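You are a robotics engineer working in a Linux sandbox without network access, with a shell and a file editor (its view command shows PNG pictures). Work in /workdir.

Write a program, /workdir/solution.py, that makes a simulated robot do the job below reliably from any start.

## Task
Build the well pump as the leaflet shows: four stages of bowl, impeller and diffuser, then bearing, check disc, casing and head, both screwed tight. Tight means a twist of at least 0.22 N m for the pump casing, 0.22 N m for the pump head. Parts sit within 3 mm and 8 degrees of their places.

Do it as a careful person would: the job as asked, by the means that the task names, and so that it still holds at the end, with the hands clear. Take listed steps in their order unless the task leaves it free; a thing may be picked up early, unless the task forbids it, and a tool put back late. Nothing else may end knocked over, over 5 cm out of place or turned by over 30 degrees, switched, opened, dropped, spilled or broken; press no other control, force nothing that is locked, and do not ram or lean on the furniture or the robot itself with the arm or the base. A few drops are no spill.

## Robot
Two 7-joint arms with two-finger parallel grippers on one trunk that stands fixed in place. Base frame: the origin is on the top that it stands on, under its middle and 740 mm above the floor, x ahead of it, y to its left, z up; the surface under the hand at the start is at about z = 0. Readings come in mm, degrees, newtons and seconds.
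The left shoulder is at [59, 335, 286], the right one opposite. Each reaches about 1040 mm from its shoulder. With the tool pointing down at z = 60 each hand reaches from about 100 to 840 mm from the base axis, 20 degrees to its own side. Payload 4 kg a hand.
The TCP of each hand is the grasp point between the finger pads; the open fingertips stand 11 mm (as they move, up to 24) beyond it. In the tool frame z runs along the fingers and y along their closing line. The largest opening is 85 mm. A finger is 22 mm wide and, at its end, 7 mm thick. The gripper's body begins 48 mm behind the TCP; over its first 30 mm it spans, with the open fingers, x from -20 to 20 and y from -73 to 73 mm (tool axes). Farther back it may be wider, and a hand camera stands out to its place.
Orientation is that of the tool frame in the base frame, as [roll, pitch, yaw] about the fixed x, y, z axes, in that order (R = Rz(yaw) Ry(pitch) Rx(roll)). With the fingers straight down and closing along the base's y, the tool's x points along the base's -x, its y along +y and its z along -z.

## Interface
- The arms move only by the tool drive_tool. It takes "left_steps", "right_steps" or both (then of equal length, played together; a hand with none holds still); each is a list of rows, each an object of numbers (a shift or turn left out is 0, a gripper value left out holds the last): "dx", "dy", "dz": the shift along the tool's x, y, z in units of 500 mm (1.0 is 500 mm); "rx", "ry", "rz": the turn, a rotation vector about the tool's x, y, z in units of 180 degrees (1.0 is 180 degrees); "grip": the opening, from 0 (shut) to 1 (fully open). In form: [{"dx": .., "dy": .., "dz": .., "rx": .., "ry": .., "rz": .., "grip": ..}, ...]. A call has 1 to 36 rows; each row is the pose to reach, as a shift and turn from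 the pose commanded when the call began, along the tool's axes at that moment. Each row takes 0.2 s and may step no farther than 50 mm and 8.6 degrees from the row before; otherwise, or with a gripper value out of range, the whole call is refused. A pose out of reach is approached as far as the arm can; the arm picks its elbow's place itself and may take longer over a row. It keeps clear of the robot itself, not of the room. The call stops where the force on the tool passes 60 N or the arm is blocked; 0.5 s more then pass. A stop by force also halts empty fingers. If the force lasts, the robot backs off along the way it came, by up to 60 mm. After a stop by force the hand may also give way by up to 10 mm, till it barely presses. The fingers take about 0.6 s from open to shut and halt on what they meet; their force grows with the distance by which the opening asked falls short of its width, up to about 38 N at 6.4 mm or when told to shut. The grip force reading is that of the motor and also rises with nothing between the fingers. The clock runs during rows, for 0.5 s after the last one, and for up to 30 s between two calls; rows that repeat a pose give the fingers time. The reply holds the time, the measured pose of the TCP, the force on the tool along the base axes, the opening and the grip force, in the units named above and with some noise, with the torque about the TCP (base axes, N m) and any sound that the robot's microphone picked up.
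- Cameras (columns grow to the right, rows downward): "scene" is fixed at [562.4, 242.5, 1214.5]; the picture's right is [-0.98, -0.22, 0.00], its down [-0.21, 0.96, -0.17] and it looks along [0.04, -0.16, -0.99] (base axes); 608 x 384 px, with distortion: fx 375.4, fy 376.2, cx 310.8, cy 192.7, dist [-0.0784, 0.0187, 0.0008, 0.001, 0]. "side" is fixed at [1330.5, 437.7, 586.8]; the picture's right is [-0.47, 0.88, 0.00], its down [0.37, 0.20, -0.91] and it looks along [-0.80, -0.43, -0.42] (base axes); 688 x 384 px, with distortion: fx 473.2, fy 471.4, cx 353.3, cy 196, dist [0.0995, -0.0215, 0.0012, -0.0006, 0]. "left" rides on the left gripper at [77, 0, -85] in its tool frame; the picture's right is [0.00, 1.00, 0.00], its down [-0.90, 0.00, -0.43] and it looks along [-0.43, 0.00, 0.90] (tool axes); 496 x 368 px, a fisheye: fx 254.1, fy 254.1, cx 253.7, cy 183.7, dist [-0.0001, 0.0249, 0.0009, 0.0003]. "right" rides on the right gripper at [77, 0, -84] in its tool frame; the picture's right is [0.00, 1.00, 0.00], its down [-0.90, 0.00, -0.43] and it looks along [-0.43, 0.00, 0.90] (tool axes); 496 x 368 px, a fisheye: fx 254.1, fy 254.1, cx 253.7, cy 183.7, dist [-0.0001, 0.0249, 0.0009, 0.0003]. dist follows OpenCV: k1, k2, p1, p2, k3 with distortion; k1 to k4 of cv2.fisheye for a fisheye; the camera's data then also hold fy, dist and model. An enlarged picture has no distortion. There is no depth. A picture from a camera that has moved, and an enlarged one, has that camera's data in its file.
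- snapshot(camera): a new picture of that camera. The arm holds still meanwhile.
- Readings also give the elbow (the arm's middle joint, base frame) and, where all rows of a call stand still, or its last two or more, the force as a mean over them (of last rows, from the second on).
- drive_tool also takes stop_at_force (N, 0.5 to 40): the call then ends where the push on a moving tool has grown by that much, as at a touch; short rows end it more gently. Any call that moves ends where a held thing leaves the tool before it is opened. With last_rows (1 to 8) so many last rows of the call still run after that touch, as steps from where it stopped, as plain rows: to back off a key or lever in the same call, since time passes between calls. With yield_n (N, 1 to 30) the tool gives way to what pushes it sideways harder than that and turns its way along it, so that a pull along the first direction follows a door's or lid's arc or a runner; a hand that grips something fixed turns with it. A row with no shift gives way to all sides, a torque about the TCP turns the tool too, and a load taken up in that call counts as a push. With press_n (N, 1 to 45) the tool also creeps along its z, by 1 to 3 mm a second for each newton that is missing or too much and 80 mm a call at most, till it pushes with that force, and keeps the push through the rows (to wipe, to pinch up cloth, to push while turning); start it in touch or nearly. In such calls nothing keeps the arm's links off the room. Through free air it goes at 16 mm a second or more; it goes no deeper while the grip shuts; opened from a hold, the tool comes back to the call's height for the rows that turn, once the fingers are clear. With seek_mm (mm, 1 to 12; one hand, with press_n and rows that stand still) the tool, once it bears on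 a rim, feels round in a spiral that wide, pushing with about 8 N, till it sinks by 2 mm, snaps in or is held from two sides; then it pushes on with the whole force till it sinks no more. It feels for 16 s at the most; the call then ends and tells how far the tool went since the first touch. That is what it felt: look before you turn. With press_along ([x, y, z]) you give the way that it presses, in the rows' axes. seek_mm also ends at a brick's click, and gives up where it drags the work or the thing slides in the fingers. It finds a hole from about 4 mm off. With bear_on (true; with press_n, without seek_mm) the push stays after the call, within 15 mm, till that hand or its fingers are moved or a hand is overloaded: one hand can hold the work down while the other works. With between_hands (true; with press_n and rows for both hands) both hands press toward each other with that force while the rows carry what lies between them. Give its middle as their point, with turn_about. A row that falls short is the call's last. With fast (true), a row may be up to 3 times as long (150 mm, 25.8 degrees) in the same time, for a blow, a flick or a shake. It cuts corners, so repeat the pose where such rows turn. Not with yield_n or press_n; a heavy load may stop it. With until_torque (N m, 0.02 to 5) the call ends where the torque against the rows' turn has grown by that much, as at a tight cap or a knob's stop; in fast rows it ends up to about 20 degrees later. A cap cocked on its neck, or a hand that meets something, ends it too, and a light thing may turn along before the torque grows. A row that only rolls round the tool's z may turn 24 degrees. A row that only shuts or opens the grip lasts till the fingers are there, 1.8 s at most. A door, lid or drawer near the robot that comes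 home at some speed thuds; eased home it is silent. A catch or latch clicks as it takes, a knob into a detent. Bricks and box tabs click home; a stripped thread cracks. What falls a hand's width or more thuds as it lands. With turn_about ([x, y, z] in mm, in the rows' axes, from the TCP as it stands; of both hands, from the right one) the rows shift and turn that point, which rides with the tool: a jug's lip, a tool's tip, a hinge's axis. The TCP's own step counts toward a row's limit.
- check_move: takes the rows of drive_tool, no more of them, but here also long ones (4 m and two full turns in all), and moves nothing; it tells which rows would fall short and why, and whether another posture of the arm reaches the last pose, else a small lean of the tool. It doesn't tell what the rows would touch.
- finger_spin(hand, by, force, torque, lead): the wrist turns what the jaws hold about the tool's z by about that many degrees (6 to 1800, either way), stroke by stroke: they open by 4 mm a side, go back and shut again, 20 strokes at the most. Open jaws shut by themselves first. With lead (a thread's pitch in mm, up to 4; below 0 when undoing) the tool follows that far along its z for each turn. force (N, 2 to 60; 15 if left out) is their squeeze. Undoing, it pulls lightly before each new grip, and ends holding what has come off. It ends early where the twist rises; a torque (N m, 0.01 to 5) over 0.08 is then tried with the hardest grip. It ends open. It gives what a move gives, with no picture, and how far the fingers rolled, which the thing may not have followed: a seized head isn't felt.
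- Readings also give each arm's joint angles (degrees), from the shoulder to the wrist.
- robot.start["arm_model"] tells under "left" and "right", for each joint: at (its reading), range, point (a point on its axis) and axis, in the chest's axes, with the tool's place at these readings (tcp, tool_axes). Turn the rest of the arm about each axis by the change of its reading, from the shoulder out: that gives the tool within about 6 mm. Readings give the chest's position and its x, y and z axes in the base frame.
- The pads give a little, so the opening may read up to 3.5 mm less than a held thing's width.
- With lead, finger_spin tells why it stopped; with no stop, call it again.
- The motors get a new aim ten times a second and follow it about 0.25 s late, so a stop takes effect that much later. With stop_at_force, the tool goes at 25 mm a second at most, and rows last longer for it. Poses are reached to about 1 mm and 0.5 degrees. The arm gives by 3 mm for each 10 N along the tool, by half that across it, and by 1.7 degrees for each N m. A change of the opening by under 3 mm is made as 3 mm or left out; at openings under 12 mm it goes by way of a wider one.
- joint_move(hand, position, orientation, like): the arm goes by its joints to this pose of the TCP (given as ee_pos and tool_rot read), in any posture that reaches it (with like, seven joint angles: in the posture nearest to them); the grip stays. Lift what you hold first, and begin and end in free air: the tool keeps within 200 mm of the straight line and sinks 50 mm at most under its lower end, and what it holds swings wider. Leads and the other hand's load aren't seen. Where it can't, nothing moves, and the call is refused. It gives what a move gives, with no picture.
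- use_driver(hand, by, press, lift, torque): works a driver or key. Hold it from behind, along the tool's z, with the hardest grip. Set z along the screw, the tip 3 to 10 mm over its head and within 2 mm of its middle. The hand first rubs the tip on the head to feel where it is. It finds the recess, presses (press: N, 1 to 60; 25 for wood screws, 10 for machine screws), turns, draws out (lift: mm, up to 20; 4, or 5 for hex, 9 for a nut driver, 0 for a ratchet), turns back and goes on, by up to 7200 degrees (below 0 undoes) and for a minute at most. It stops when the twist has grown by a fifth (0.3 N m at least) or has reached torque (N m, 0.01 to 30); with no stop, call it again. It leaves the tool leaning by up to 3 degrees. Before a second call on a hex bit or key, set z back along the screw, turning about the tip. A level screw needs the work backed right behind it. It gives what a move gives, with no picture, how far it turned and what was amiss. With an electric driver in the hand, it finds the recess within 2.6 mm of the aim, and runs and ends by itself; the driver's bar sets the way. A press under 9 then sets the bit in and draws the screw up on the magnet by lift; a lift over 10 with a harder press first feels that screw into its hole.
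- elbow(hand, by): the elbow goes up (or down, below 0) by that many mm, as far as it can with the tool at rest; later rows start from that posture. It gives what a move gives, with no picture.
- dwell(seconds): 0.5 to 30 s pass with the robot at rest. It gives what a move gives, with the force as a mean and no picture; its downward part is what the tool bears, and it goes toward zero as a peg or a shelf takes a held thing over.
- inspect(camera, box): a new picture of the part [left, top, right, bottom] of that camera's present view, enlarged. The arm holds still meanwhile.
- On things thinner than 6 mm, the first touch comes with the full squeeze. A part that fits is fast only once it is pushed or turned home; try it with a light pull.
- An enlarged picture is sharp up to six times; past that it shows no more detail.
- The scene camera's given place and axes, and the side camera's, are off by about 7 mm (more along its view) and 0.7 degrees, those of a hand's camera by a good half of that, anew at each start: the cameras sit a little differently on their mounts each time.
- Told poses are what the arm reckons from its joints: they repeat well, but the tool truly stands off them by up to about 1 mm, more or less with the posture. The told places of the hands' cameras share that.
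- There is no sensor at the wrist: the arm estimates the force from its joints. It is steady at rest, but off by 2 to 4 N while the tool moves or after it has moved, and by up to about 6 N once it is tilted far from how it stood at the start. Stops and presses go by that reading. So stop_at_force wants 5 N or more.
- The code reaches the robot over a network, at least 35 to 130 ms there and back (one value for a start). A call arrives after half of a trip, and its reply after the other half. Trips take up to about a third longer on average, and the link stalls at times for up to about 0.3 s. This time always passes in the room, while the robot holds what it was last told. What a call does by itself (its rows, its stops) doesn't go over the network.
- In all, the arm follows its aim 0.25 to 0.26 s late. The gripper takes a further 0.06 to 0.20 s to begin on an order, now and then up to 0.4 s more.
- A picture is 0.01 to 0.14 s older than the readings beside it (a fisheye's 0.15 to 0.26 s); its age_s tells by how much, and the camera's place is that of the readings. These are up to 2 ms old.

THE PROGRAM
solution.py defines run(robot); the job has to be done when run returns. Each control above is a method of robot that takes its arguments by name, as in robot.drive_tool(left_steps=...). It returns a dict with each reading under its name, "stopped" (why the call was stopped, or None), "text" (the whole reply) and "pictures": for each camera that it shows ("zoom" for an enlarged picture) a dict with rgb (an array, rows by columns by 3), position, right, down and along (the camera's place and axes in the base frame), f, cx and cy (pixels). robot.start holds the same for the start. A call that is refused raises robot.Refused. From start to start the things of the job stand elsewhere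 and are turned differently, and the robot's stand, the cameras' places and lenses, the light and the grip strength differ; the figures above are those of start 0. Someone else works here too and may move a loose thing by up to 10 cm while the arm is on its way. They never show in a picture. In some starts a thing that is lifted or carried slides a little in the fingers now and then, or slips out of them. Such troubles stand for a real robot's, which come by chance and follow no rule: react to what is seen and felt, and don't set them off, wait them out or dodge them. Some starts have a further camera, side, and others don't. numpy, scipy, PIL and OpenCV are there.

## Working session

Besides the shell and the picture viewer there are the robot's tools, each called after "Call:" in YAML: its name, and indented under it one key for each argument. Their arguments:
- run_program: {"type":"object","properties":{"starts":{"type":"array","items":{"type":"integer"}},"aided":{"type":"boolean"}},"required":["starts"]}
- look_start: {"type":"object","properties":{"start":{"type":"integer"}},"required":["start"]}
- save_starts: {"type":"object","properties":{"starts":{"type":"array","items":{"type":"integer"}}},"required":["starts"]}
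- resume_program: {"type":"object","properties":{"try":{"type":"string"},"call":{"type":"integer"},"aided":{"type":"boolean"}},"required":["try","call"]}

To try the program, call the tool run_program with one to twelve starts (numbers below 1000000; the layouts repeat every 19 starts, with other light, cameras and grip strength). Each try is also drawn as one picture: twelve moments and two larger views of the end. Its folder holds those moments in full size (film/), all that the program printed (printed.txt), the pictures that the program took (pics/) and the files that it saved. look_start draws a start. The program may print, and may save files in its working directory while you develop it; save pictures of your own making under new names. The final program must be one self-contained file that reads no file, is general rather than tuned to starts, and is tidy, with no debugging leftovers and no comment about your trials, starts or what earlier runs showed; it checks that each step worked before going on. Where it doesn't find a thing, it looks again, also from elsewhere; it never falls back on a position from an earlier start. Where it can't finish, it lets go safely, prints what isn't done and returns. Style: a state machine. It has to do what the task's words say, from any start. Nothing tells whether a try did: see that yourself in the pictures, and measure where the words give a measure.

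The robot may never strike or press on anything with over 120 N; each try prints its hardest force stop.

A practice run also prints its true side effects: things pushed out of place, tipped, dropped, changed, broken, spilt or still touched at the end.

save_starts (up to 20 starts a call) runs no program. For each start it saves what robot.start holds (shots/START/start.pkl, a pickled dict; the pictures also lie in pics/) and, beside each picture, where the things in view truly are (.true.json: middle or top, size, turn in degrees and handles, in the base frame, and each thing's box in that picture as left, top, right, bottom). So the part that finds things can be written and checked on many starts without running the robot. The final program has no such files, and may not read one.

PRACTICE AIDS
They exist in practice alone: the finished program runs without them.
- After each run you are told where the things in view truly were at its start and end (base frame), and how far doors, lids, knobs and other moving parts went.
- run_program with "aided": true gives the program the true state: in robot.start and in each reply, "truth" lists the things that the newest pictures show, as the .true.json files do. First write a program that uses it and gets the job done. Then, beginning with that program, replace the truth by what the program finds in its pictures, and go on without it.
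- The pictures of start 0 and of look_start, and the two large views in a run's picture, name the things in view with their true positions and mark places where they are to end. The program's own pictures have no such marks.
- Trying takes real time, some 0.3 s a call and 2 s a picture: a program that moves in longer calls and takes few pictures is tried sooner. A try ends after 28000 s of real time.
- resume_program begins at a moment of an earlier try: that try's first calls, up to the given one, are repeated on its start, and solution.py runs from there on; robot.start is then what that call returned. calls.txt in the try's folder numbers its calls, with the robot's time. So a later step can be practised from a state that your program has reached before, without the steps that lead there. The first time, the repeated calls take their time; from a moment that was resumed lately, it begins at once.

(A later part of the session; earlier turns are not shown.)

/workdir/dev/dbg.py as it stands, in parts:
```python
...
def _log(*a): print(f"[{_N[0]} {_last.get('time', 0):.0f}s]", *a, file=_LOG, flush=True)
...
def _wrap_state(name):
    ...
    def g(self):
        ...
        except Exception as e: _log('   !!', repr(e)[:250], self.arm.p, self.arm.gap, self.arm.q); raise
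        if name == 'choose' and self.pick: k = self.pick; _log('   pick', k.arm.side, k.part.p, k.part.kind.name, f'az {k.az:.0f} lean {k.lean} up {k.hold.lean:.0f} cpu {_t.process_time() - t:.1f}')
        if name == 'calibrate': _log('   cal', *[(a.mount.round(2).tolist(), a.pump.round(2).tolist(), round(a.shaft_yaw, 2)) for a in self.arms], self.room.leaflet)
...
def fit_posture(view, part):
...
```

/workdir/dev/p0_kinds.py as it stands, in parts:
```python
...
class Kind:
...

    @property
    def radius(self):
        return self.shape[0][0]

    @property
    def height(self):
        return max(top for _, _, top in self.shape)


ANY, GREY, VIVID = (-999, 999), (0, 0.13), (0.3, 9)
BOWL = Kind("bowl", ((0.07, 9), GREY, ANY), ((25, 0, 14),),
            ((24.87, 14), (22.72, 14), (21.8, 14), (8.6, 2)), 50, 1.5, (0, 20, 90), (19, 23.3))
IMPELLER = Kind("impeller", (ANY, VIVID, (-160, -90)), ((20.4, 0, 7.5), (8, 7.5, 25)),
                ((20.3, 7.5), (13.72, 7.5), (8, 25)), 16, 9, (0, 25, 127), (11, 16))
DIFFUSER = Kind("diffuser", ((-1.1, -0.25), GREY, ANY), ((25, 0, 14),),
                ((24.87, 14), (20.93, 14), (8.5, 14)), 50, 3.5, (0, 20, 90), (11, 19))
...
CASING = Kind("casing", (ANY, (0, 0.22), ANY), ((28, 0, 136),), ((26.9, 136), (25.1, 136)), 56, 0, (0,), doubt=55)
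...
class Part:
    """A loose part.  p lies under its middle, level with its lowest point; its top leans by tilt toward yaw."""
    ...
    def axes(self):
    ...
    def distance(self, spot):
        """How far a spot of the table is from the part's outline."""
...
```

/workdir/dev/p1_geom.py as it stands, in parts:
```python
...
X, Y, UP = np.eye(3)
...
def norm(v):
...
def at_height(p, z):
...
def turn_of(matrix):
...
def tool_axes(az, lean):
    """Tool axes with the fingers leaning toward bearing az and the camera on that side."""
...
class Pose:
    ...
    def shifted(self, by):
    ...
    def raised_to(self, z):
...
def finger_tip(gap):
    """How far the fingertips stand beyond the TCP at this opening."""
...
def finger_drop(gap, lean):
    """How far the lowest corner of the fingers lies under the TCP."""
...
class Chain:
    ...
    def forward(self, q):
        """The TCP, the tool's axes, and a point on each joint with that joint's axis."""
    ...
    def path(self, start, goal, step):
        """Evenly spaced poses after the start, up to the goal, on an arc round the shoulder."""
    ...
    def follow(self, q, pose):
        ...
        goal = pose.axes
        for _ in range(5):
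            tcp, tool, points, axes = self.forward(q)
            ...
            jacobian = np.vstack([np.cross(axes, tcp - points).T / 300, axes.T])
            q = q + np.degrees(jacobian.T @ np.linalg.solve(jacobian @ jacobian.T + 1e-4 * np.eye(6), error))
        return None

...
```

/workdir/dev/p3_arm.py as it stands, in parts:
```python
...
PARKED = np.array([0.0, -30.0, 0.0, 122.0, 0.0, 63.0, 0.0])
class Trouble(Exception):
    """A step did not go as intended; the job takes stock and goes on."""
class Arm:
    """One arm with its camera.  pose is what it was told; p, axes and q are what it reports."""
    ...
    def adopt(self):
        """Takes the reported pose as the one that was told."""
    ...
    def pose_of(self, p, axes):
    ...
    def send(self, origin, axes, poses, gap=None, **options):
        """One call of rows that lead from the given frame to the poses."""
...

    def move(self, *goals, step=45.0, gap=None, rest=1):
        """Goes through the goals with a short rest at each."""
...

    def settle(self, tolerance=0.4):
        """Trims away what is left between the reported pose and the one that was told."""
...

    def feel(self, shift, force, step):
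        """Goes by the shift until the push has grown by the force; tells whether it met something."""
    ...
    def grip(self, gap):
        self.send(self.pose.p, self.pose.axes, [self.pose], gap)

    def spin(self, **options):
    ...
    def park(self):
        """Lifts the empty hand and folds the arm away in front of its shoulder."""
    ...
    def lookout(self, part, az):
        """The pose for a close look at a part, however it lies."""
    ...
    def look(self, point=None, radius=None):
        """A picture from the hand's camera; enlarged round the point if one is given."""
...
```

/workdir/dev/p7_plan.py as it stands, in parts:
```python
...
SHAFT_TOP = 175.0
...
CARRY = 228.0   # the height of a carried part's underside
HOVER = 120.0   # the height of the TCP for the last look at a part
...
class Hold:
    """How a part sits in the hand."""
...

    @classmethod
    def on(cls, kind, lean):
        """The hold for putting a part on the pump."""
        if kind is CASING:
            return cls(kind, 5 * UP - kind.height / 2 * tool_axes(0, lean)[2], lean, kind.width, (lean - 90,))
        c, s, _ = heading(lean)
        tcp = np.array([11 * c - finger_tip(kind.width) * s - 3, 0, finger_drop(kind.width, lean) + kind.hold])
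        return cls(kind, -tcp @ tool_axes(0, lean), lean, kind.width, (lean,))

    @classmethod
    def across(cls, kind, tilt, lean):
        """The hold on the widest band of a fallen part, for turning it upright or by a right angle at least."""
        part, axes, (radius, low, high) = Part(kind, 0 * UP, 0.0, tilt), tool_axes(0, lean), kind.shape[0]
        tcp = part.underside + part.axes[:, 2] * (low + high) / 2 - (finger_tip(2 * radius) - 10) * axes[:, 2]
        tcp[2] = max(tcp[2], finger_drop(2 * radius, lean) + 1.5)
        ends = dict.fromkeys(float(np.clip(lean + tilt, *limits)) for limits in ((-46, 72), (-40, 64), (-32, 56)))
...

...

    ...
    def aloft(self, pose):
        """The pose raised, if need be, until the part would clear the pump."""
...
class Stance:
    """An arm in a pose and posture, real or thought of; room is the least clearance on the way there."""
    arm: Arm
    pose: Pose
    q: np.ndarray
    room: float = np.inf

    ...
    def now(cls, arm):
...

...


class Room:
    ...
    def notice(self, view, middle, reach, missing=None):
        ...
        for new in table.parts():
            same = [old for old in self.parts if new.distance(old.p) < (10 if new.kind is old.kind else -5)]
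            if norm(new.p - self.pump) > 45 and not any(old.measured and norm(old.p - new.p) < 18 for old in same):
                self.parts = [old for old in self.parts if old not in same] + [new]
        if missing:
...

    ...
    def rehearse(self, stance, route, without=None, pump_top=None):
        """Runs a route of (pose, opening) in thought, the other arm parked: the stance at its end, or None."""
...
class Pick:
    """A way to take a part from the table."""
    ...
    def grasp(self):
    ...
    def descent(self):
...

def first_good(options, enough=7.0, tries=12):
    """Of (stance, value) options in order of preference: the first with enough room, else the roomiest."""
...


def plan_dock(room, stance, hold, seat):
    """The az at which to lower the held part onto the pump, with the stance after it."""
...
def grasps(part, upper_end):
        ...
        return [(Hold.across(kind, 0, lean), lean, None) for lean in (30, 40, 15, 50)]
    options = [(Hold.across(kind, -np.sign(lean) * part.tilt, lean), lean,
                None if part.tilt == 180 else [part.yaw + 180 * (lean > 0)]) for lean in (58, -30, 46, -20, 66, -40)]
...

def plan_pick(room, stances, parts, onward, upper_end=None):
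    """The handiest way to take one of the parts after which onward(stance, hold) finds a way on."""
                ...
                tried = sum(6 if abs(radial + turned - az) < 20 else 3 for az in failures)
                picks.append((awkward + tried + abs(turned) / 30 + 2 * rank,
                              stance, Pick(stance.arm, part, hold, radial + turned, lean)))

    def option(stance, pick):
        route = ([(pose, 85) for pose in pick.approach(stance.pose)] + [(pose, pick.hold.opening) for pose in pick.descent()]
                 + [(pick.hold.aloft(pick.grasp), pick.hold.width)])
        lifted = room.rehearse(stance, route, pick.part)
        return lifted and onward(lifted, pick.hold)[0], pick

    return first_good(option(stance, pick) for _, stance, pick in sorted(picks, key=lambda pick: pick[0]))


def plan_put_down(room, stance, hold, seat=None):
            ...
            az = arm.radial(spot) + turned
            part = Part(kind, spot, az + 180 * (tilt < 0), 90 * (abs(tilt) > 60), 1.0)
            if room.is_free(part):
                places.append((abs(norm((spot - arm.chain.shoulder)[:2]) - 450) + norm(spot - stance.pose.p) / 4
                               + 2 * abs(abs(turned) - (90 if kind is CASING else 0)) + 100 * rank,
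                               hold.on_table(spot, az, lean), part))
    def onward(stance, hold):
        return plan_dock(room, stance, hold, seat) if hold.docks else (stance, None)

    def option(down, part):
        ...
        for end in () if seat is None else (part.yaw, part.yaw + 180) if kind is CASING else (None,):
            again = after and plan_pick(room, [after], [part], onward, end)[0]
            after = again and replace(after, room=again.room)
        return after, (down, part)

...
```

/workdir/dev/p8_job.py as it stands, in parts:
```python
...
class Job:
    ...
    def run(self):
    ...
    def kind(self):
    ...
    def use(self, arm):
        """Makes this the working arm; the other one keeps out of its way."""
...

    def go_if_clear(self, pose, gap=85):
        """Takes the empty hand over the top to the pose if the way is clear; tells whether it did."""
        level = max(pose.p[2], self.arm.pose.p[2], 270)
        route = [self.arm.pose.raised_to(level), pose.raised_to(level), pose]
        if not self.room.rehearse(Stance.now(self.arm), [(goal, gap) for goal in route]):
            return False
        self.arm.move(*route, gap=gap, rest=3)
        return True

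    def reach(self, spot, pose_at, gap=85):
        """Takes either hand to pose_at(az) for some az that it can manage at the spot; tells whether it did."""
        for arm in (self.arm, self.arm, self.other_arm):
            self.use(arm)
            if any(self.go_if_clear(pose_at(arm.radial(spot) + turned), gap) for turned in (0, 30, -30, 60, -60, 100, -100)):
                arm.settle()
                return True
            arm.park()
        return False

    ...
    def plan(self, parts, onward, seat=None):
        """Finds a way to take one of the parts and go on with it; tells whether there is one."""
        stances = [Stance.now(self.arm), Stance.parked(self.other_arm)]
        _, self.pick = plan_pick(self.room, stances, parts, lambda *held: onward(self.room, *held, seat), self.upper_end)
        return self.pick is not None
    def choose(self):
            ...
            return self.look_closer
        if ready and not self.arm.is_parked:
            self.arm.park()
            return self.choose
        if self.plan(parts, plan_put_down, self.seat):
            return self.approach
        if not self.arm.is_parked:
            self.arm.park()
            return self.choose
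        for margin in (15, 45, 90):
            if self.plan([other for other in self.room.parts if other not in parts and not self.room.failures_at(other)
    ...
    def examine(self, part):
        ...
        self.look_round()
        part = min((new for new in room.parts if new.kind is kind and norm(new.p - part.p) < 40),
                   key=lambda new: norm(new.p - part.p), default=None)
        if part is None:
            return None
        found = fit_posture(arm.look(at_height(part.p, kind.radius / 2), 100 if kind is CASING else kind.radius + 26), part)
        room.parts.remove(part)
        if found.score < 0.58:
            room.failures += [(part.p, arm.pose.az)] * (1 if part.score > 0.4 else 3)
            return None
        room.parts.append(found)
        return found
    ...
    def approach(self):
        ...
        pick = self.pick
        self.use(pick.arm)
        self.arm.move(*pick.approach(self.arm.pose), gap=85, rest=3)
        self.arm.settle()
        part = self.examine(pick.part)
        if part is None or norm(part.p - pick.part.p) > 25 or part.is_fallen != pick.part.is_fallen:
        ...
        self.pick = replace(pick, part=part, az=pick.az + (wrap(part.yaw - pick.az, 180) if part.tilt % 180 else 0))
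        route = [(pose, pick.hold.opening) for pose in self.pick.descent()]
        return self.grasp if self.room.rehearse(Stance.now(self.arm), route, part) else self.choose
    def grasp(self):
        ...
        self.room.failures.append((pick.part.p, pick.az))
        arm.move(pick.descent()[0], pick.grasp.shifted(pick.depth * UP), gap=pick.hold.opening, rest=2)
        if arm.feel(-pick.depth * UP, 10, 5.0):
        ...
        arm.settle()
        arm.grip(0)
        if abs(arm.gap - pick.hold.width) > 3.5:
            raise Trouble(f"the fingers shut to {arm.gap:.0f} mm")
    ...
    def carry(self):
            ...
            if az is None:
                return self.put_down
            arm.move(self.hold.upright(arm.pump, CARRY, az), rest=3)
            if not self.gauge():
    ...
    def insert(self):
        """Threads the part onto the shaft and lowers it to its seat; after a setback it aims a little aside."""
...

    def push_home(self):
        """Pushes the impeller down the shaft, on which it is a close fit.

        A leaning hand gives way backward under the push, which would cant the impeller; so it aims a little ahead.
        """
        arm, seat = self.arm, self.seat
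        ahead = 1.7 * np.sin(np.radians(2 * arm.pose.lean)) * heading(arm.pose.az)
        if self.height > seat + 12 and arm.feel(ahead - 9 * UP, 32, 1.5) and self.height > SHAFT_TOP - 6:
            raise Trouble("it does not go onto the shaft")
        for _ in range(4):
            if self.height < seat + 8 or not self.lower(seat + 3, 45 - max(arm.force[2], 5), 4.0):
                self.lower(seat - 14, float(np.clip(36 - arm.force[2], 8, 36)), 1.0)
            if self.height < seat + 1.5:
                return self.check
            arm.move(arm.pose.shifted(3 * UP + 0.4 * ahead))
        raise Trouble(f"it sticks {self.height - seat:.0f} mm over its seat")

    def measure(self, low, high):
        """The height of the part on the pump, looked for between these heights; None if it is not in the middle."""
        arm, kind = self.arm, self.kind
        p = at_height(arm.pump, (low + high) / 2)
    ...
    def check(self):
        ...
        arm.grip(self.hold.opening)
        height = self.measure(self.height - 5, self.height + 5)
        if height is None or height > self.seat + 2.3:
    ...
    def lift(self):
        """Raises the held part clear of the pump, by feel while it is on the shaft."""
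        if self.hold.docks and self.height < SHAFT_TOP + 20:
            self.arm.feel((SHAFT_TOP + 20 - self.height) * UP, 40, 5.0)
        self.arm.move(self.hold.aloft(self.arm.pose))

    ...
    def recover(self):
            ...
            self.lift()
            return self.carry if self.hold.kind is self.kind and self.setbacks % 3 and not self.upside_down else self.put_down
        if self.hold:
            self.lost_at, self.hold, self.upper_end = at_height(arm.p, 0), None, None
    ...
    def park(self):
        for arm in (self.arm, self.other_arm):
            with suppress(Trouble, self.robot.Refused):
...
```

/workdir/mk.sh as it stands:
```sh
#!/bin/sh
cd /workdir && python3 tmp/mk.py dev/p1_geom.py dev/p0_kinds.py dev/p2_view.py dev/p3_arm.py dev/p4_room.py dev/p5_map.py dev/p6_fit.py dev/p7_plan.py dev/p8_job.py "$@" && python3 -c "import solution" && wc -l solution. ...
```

```bash
cd /workdir && python3 - <<'EOF'
import sys; sys.path.insert(0,'tmp')
from ed import *
sub('p1_geom.py','for _ in range(5):','for _ in range(8):','1e-4 * np.eye(6)','1e-3 * np.eye(6)')
cut('p3_arm.py','    def move(self','    def settle','''    def run(self, poses, gap=None):
        for first in range(0, len(poses), 36):
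            rows = poses[first:first + 36]
            stopped = self.send(self.pose.p, self.pose.axes, rows, gap)
            self.pose = rows[-1]
            if stopped:
                self.adopt()
                raise Trouble(stopped)

    def move(self, *goals, gap=None, rest=1):
        """Goes through the goals with a short rest at each, and sees that it gets there."""
        poses, last = [], self.pose
        for goal in goals:
            if norm(goal.p - last.p) + abs(goal.az - last.az) + abs(goal.lean - last.lean) > 0.01:
                poses += self.chain.path(last, goal, 45.0) + [goal]
            last = goal
        self.run(poses + [last] * (rest - 1), gap)
        if norm(self.p - self.pose.p) > 15 or norm(turn_of(self.axes.T @ self.pose.axes)) > 4:
            self.adopt()
            raise Trouble(f"the {self.side} hand fell short")

''')
sub('p3_arm.py','''        self.send(self.pose.p, self.pose.axes, [self.pose], gap)
''','''        self.run([self.pose], gap)
''')
sub('p0_kinds.py','''    @property
    def height(self):
        return max(top for _, _, top in self.shape)
''','''    @property
    def height(self):
        return max(top for _, _, top in self.shape)

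    def settles_at(self, tilt):
        """The tilt at which it comes to rest when it is let go at this one."""
        rests = (0, 90, 180) if len(self.shape) == 1 else (0, self.tilts[-1])
        return min(rests, key=lambda rest: abs(rest - abs(tilt)))
''')
cut('p7_plan.py','    @classmethod\n    def across','    @property\n    def opening','''    @classmethod
    def across(cls, kind, tilt, lean):
        """The hold on the widest band of a fallen part.

        The part is laid down turned so far that it tips upright, else by a right angle, else just as it lay.
        """
        part, axes, (radius, low, high) = Part(kind, 0 * UP, 0.0, tilt), tool_axes(0, lean), kind.shape[0]
        tcp = part.underside + part.axes[:, 2] * (low + high) / 2 - (finger_tip(2 * radius) - 10) * axes[:, 2]
        tcp[2] = max(tcp[2], finger_drop(2 * radius, lean) + 1.5)
        ends = [float(np.clip(lean + tilt, *limits)) for limits in ((-46, 72), (-40, 64), (-32, 56), (-20, 44))]
        ends = [end for end in ends if abs(end - lean) >= min(abs(tilt) - 38, 86)]
        return cls(kind, (part.underside - tcp) @ axes, lean + tilt, 2 * radius,
                   tuple(dict.fromkeys(ends + [lean])), docks=False)

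''')
sub('p7_plan.py','''    @classmethod
    def parked(cls, arm):
        return cls(arm, arm.pose_of(*arm.chain.forward(PARKED)[:2]), PARKED)
''','''    @classmethod
    def parked(cls, arm):
        return cls(arm, arm.pose_of(*arm.chain.forward(PARKED)[:2]), PARKED)

    @classmethod
    def choices(cls, arm):
        """The stances from which an empty hand can set out."""
        return [cls.now(arm)] if arm.is_parked else [cls.now(arm), cls.parked(arm)]
''','''            same = [old for old in self.parts if new.distance(old.p) < (10 if new.kind is old.kind else -5)]
            if norm(new.p - self.pump) > 45 and not any(old.measured and norm(old.p - new.p) < 18 for old in same):
''','''            same = [old for old in self.parts if new.distance(old.p) < -5
                    or old.kind is new.kind and norm(old.p - new.p) < 2 * new.kind.doubt]
            known = any(old.measured and norm(old.p - new.p) < old.kind.doubt for old in same)
            if norm(new.p - self.pump) > 45 and not known:
''','''    arm: Arm
    part: Part
    hold: Hold
''','''    start: Stance
    part: Part
    hold: Hold
''')
cut('p7_plan.py','    @property\n    def lookout','def first_good','''    @property
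    def hover(self):
        return self.grasp.raised_to(max(HOVER, self.grasp.p[2] + self.depth + 20))

    def approach(self, start):
        """The way from the start to over the part; to where the camera sees it, if it is yet to be measured."""
        part, goal = self.part, self.hover
        if not part.measured and (part.kind is CASING or part.is_fallen):
            goal = self.start.arm.lookout(part, self.az)
        if norm((start.p - goal.p)[:2]) < 60 and start.p[2] < CARRY and abs(start.az - self.az) < 10:
            return [goal]
        return [self.hold.aloft(start), self.hold.aloft(goal), goal]


''')
cut('p7_plan.py','    options = [(Hold.across(kind, -np.sign','def plan_pick','''    ways = [(58, -1), (-30, 1), (46, -1), (-20, 1), (66, -1), (-40, 1), (30, -1), (0, 1), (0, -1), (20, 1), (-15, -1), (40, 1)]
    return [(Hold.across(kind, way * part.tilt, lean), lean, None if part.tilt == 180 else [part.yaw + 180 * (way < 0)])
            for lean, way in ways]


''')
sub('p7_plan.py','''                picks.append((awkward + tried + abs(turned) / 30 + 2 * rank,
                              stance, Pick(stance.arm, part, hold, radial + turned, lean)))

    def option(stance, pick):
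        route = ([(pose, 85) for pose in pick.approach(stance.pose)] + [(pose, pick.hold.opening) for pose in pick.descent()]
                 + [(pick.hold.aloft(pick.grasp), pick.hold.width)])
        lifted = room.rehearse(stance, route, pick.part)
        return lifted and onward(lifted, pick.hold)[0], pick

    return first_good(option(stance, pick) for _, stance, pick in sorted(picks, key=lambda pick: pick[0]))
''','''                picks.append((awkward + tried + abs(turned) / 30 + 2 * rank, Pick(stance, part, hold, radial + turned, lean)))

    def option(pick):
        hold = pick.hold
        route = [(pose, 85) for pose in pick.approach(pick.start.pose)]
        route += [(pick.hover, hold.opening), (pick.grasp, hold.opening), (hold.aloft(pick.grasp), hold.width)]
        lifted = room.rehearse(pick.start, route, pick.part)
        return lifted and onward(lifted, hold)[0], pick

    return first_good((option(pick) for _, pick in sorted(picks, key=lambda pick: pick[0])), tries=tries)
''','def plan_pick(room, stances, parts, onward, upper_end=None):','def plan_pick(room, stances, parts, onward, upper_end=None, tries=12):',
'''90 * (abs(tilt) > 60), 1.0)''','''kind.settles_at(tilt), 1.0, measured=True)''',
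'''+ 100 * rank,''','''+ 100 * rank + 10 * part.tilt,''',
'''        return plan_dock(room, stance, hold, seat) if hold.docks else (stance, None)''',
'''        if hold.docks:
            return plan_dock(room, stance, hold, seat)
        return stance if len(hold.lay_leans) > 1 else None, None''',
'''plan_pick(room, [after], [part], onward, end)[0]''','''plan_pick(room, Stance.choices(arm) and [after], [part], onward, end, tries=1)[0]''',
'''return after, (down, part)''','''return after, (down, replace(part, measured=False))''')
sub('p7_plan.py','Stance.choices(arm) and [after]','[after]')

sub('p8_job.py','''    def go_if_clear(self, pose, gap=85):
        """Takes the empty hand over the top to the pose if the way is clear; tells whether it did."""
        level = max(pose.p[2], self.arm.pose.p[2], 270)
        route = [self.arm.pose.raised_to(level), pose.raised_to(level), pose]
        if not self.room.rehearse(Stance.now(self.arm), [(goal, gap) for goal in route]):
            return False
        self.arm.move(*route, gap=gap, rest=3)
        return True
''','''    def take_up(self, stance):
        """Gets ready to set out from the stance."""
        self.use(stance.arm)
        if stance.q is PARKED:
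            self.arm.park()

    def go_if_clear(self, pose, gap=85):
        """Takes the empty hand over the top to the pose if there is a clear way; tells whether it did."""
        def route(start):
            level = max(pose.p[2], start.p[2], 270)
            return [start.raised_to(level), pose.raised_to(level), pose]

        for stance in Stance.choices(self.arm):
            if self.room.rehearse(stance, [(goal, gap) for goal in route(stance.pose)]):
                self.take_up(stance)
                self.arm.move(*route(self.arm.pose), gap=gap, rest=3)
                return True
        return False
''','for arm in (self.arm, self.arm, self.other_arm):','for arm in (self.arm, self.other_arm):',
'''                arm.settle()
                return True
            arm.park()
''','''                arm.settle()
                return True
''','''        stances = [Stance.now(self.arm), Stance.parked(self.other_arm)]
''','''        now, *parked = Stance.choices(self.arm)
        stances = [now, Stance.parked(self.other_arm), *parked]
''','''        if ready and not self.arm.is_parked:
            self.arm.park()
            return self.choose
''','','''        if not self.arm.is_parked:
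            self.arm.park()
            return self.choose
''','','''        part = min((new for new in room.parts if new.kind is kind and norm(new.p - part.p) < 40),
                   key=lambda new: norm(new.p - part.p), default=None)
        if part is None:
            return None
        found = fit_posture(arm.look(at_height(part.p, kind.radius / 2), 100 if kind is CASING else kind.radius + 26), part)
        room.parts.remove(part)
        if found.score < 0.58:
            room.failures += [(part.p, arm.pose.az)] * (1 if part.score > 0.4 else 3)
            return None
''','''        seen = min((new for new in room.parts if new.kind is kind and norm(new.p - part.p) < 2.2 * kind.doubt),
                   key=lambda new: norm(new.p - part.p), default=None)
        if seen is None:
            return None
        view = arm.look(at_height(seen.p, kind.radius / 2), max(kind.radius, kind.height / 2) + kind.doubt + 6)
        found = fit_posture(view, seen if kind is CASING else replace(seen, yaw=part.yaw))
        room.parts.remove(seen)
        if found.score < 0.58:
            room.failures += [(seen.p, arm.pose.az)] * (1 if seen.score > 0.4 else 3)
            return None
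''','''        self.use(pick.arm)
        self.arm.move(*pick.approach(self.arm.pose), gap=85, rest=3)
        self.arm.settle()
''','''        self.take_up(pick.start)
        self.arm.move(*pick.approach(self.arm.pose), gap=85, rest=3)
        if pick.part.measured:
            return self.grasp
        self.arm.settle()
''','''for pose in self.pick.descent()]''','''for pose in (self.pick.hover, self.pick.grasp)]''',
'''        arm.move(pick.descent()[0], pick.grasp''','''        pick.part.measured = False
        arm.move(pick.hover, pick.grasp''',
'''            arm.grip(0)
            raise Trouble("it does not rest on its seat")''','''            if self.kind is not IMPELLER:
                arm.grip(0)
            raise Trouble("it does not rest on its seat")''',
'''self.measure(self.height - 5, self.height + 5)''','''self.measure(self.height - 5, self.height + (9 if self.kind is IMPELLER else 5))''',
'''        if self.hold.docks and self.height < SHAFT_TOP + 20:
            self.arm.feel((SHAFT_TOP + 20 - self.height) * UP, 40, 5.0)
''','''        if self.hold.docks and self.height < SHAFT_TOP + 20 and self.arm.feel((SHAFT_TOP + 20 - self.height) * UP, 40, 5.0):
            self.arm.grip(self.hold.opening)
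            raise Trouble("it cannot be drawn off")
''','''            return self.carry if self.hold.kind is self.kind and self.setbacks % 3 and not self.upside_down else self.put_down
''','''            return self.put_down
''')
cut('p8_job.py','    def push_home','    def measure','''    def push_home(self):
        """Pushes the impeller down the shaft, on which it is a close fit.

        The arm gives way askew under the push, which would cant the impeller in the fingers.
        So it goes in short steps, and each takes away the sideways force that the last one left.
        """
        arm, unloaded, most = self.arm, self.arm.force, 40.0
        for _ in range(70):
            load, left = arm.force - unloaded, self.height - self.seat
            if load[2] > (40 if left > 3 else most) or left < -8:
                break
            most = min(load[2] + 12, 40) if left > 3 else most
            step = 6.0 if left > 10 and self.height < SHAFT_TOP - 25 else 2.5
            arm.run([arm.pose.shifted(0.35 * at_height(load, 0) - step * UP)] * 2)
        arm.move(replace(arm.pose, p=arm.p))
        if self.height > SHAFT_TOP - 18:
            raise Trouble("it does not go onto the shaft")
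        return self.check

''')
sub('dbg.py',"k.arm.side, k.part.p","k.start.arm.side, k.part.p")
open('dev/dbg.py','a').write('''
_run = Arm.run
def _r2(self, poses, gap=None):
    _run(self, poses, gap)
    if len(poses) == 2 and _J[0].hold and _J[0].hold.kind is IMPELLER and poses[0] is poses[1]: _PUSH.append(f'{_J[0].height:.0f}/{self.force[2]:.0f}/{norm(self.force[:2]):.0f}')
    elif _PUSH: _log('   push', *_PUSH); _PUSH.clear()
_PUSH = []; Arm.run = _r2
''')
EOF
./mk.sh dev/dbg.py && grep -n "step=" dev/p8_job.py dev/p3_arm.py; time python3 tmp/w9.py 1 30
```

```text
1732 solution.py
do-30 do-30 do-30 14 2 diffuser [100.3 112.4   0. ] 145 180 down -30 near 1 14s
do46 do-15 do0 do0 do-30 0 8 diffuser [-192.3 -127.1    0. ] 94 90 down -40 near 65 16s
do-30 2 9 bowl [  45.4 -191.3    0. ] 69 90 down -40 near 85 11s
do70 do60 do-30 4 12 bearing [215.3 -50.    0. ] 54 180 down -30 near 264 10s
do-30 16 0 bowl [170.1 -94.8   0. ] 298 180 down 58 near 6 14s
do0 12 14 casing [ 33.1 -64.5   6. ] 59 0 down 80 near 91 123s
2 6 bowl [ -44.4 -115.1    0. ] 64 180 down -30 near 106 9s
do-30 6 11 diffuser [ -21.  -134.4    0. ] 235 180 down -30 near 81 8s
do-30 4 2 diffuser [-3.7 74.5  6. ] 275 180 down -30 near 24 16s
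do-30 9 11 diffuser [-129.4  -78.2    0. ] 302 90 down 0 near 182 18s
13 10 impeller [-100.9  110.6    0. ] 40 127 down 0 near 161 16s
6 0 bowl [172.6 -31.    0. ] 279 180 down 46 near 2 9s
do-30 
real	5m36.260s
user	5m31.959s
sys	0m0.362s
```

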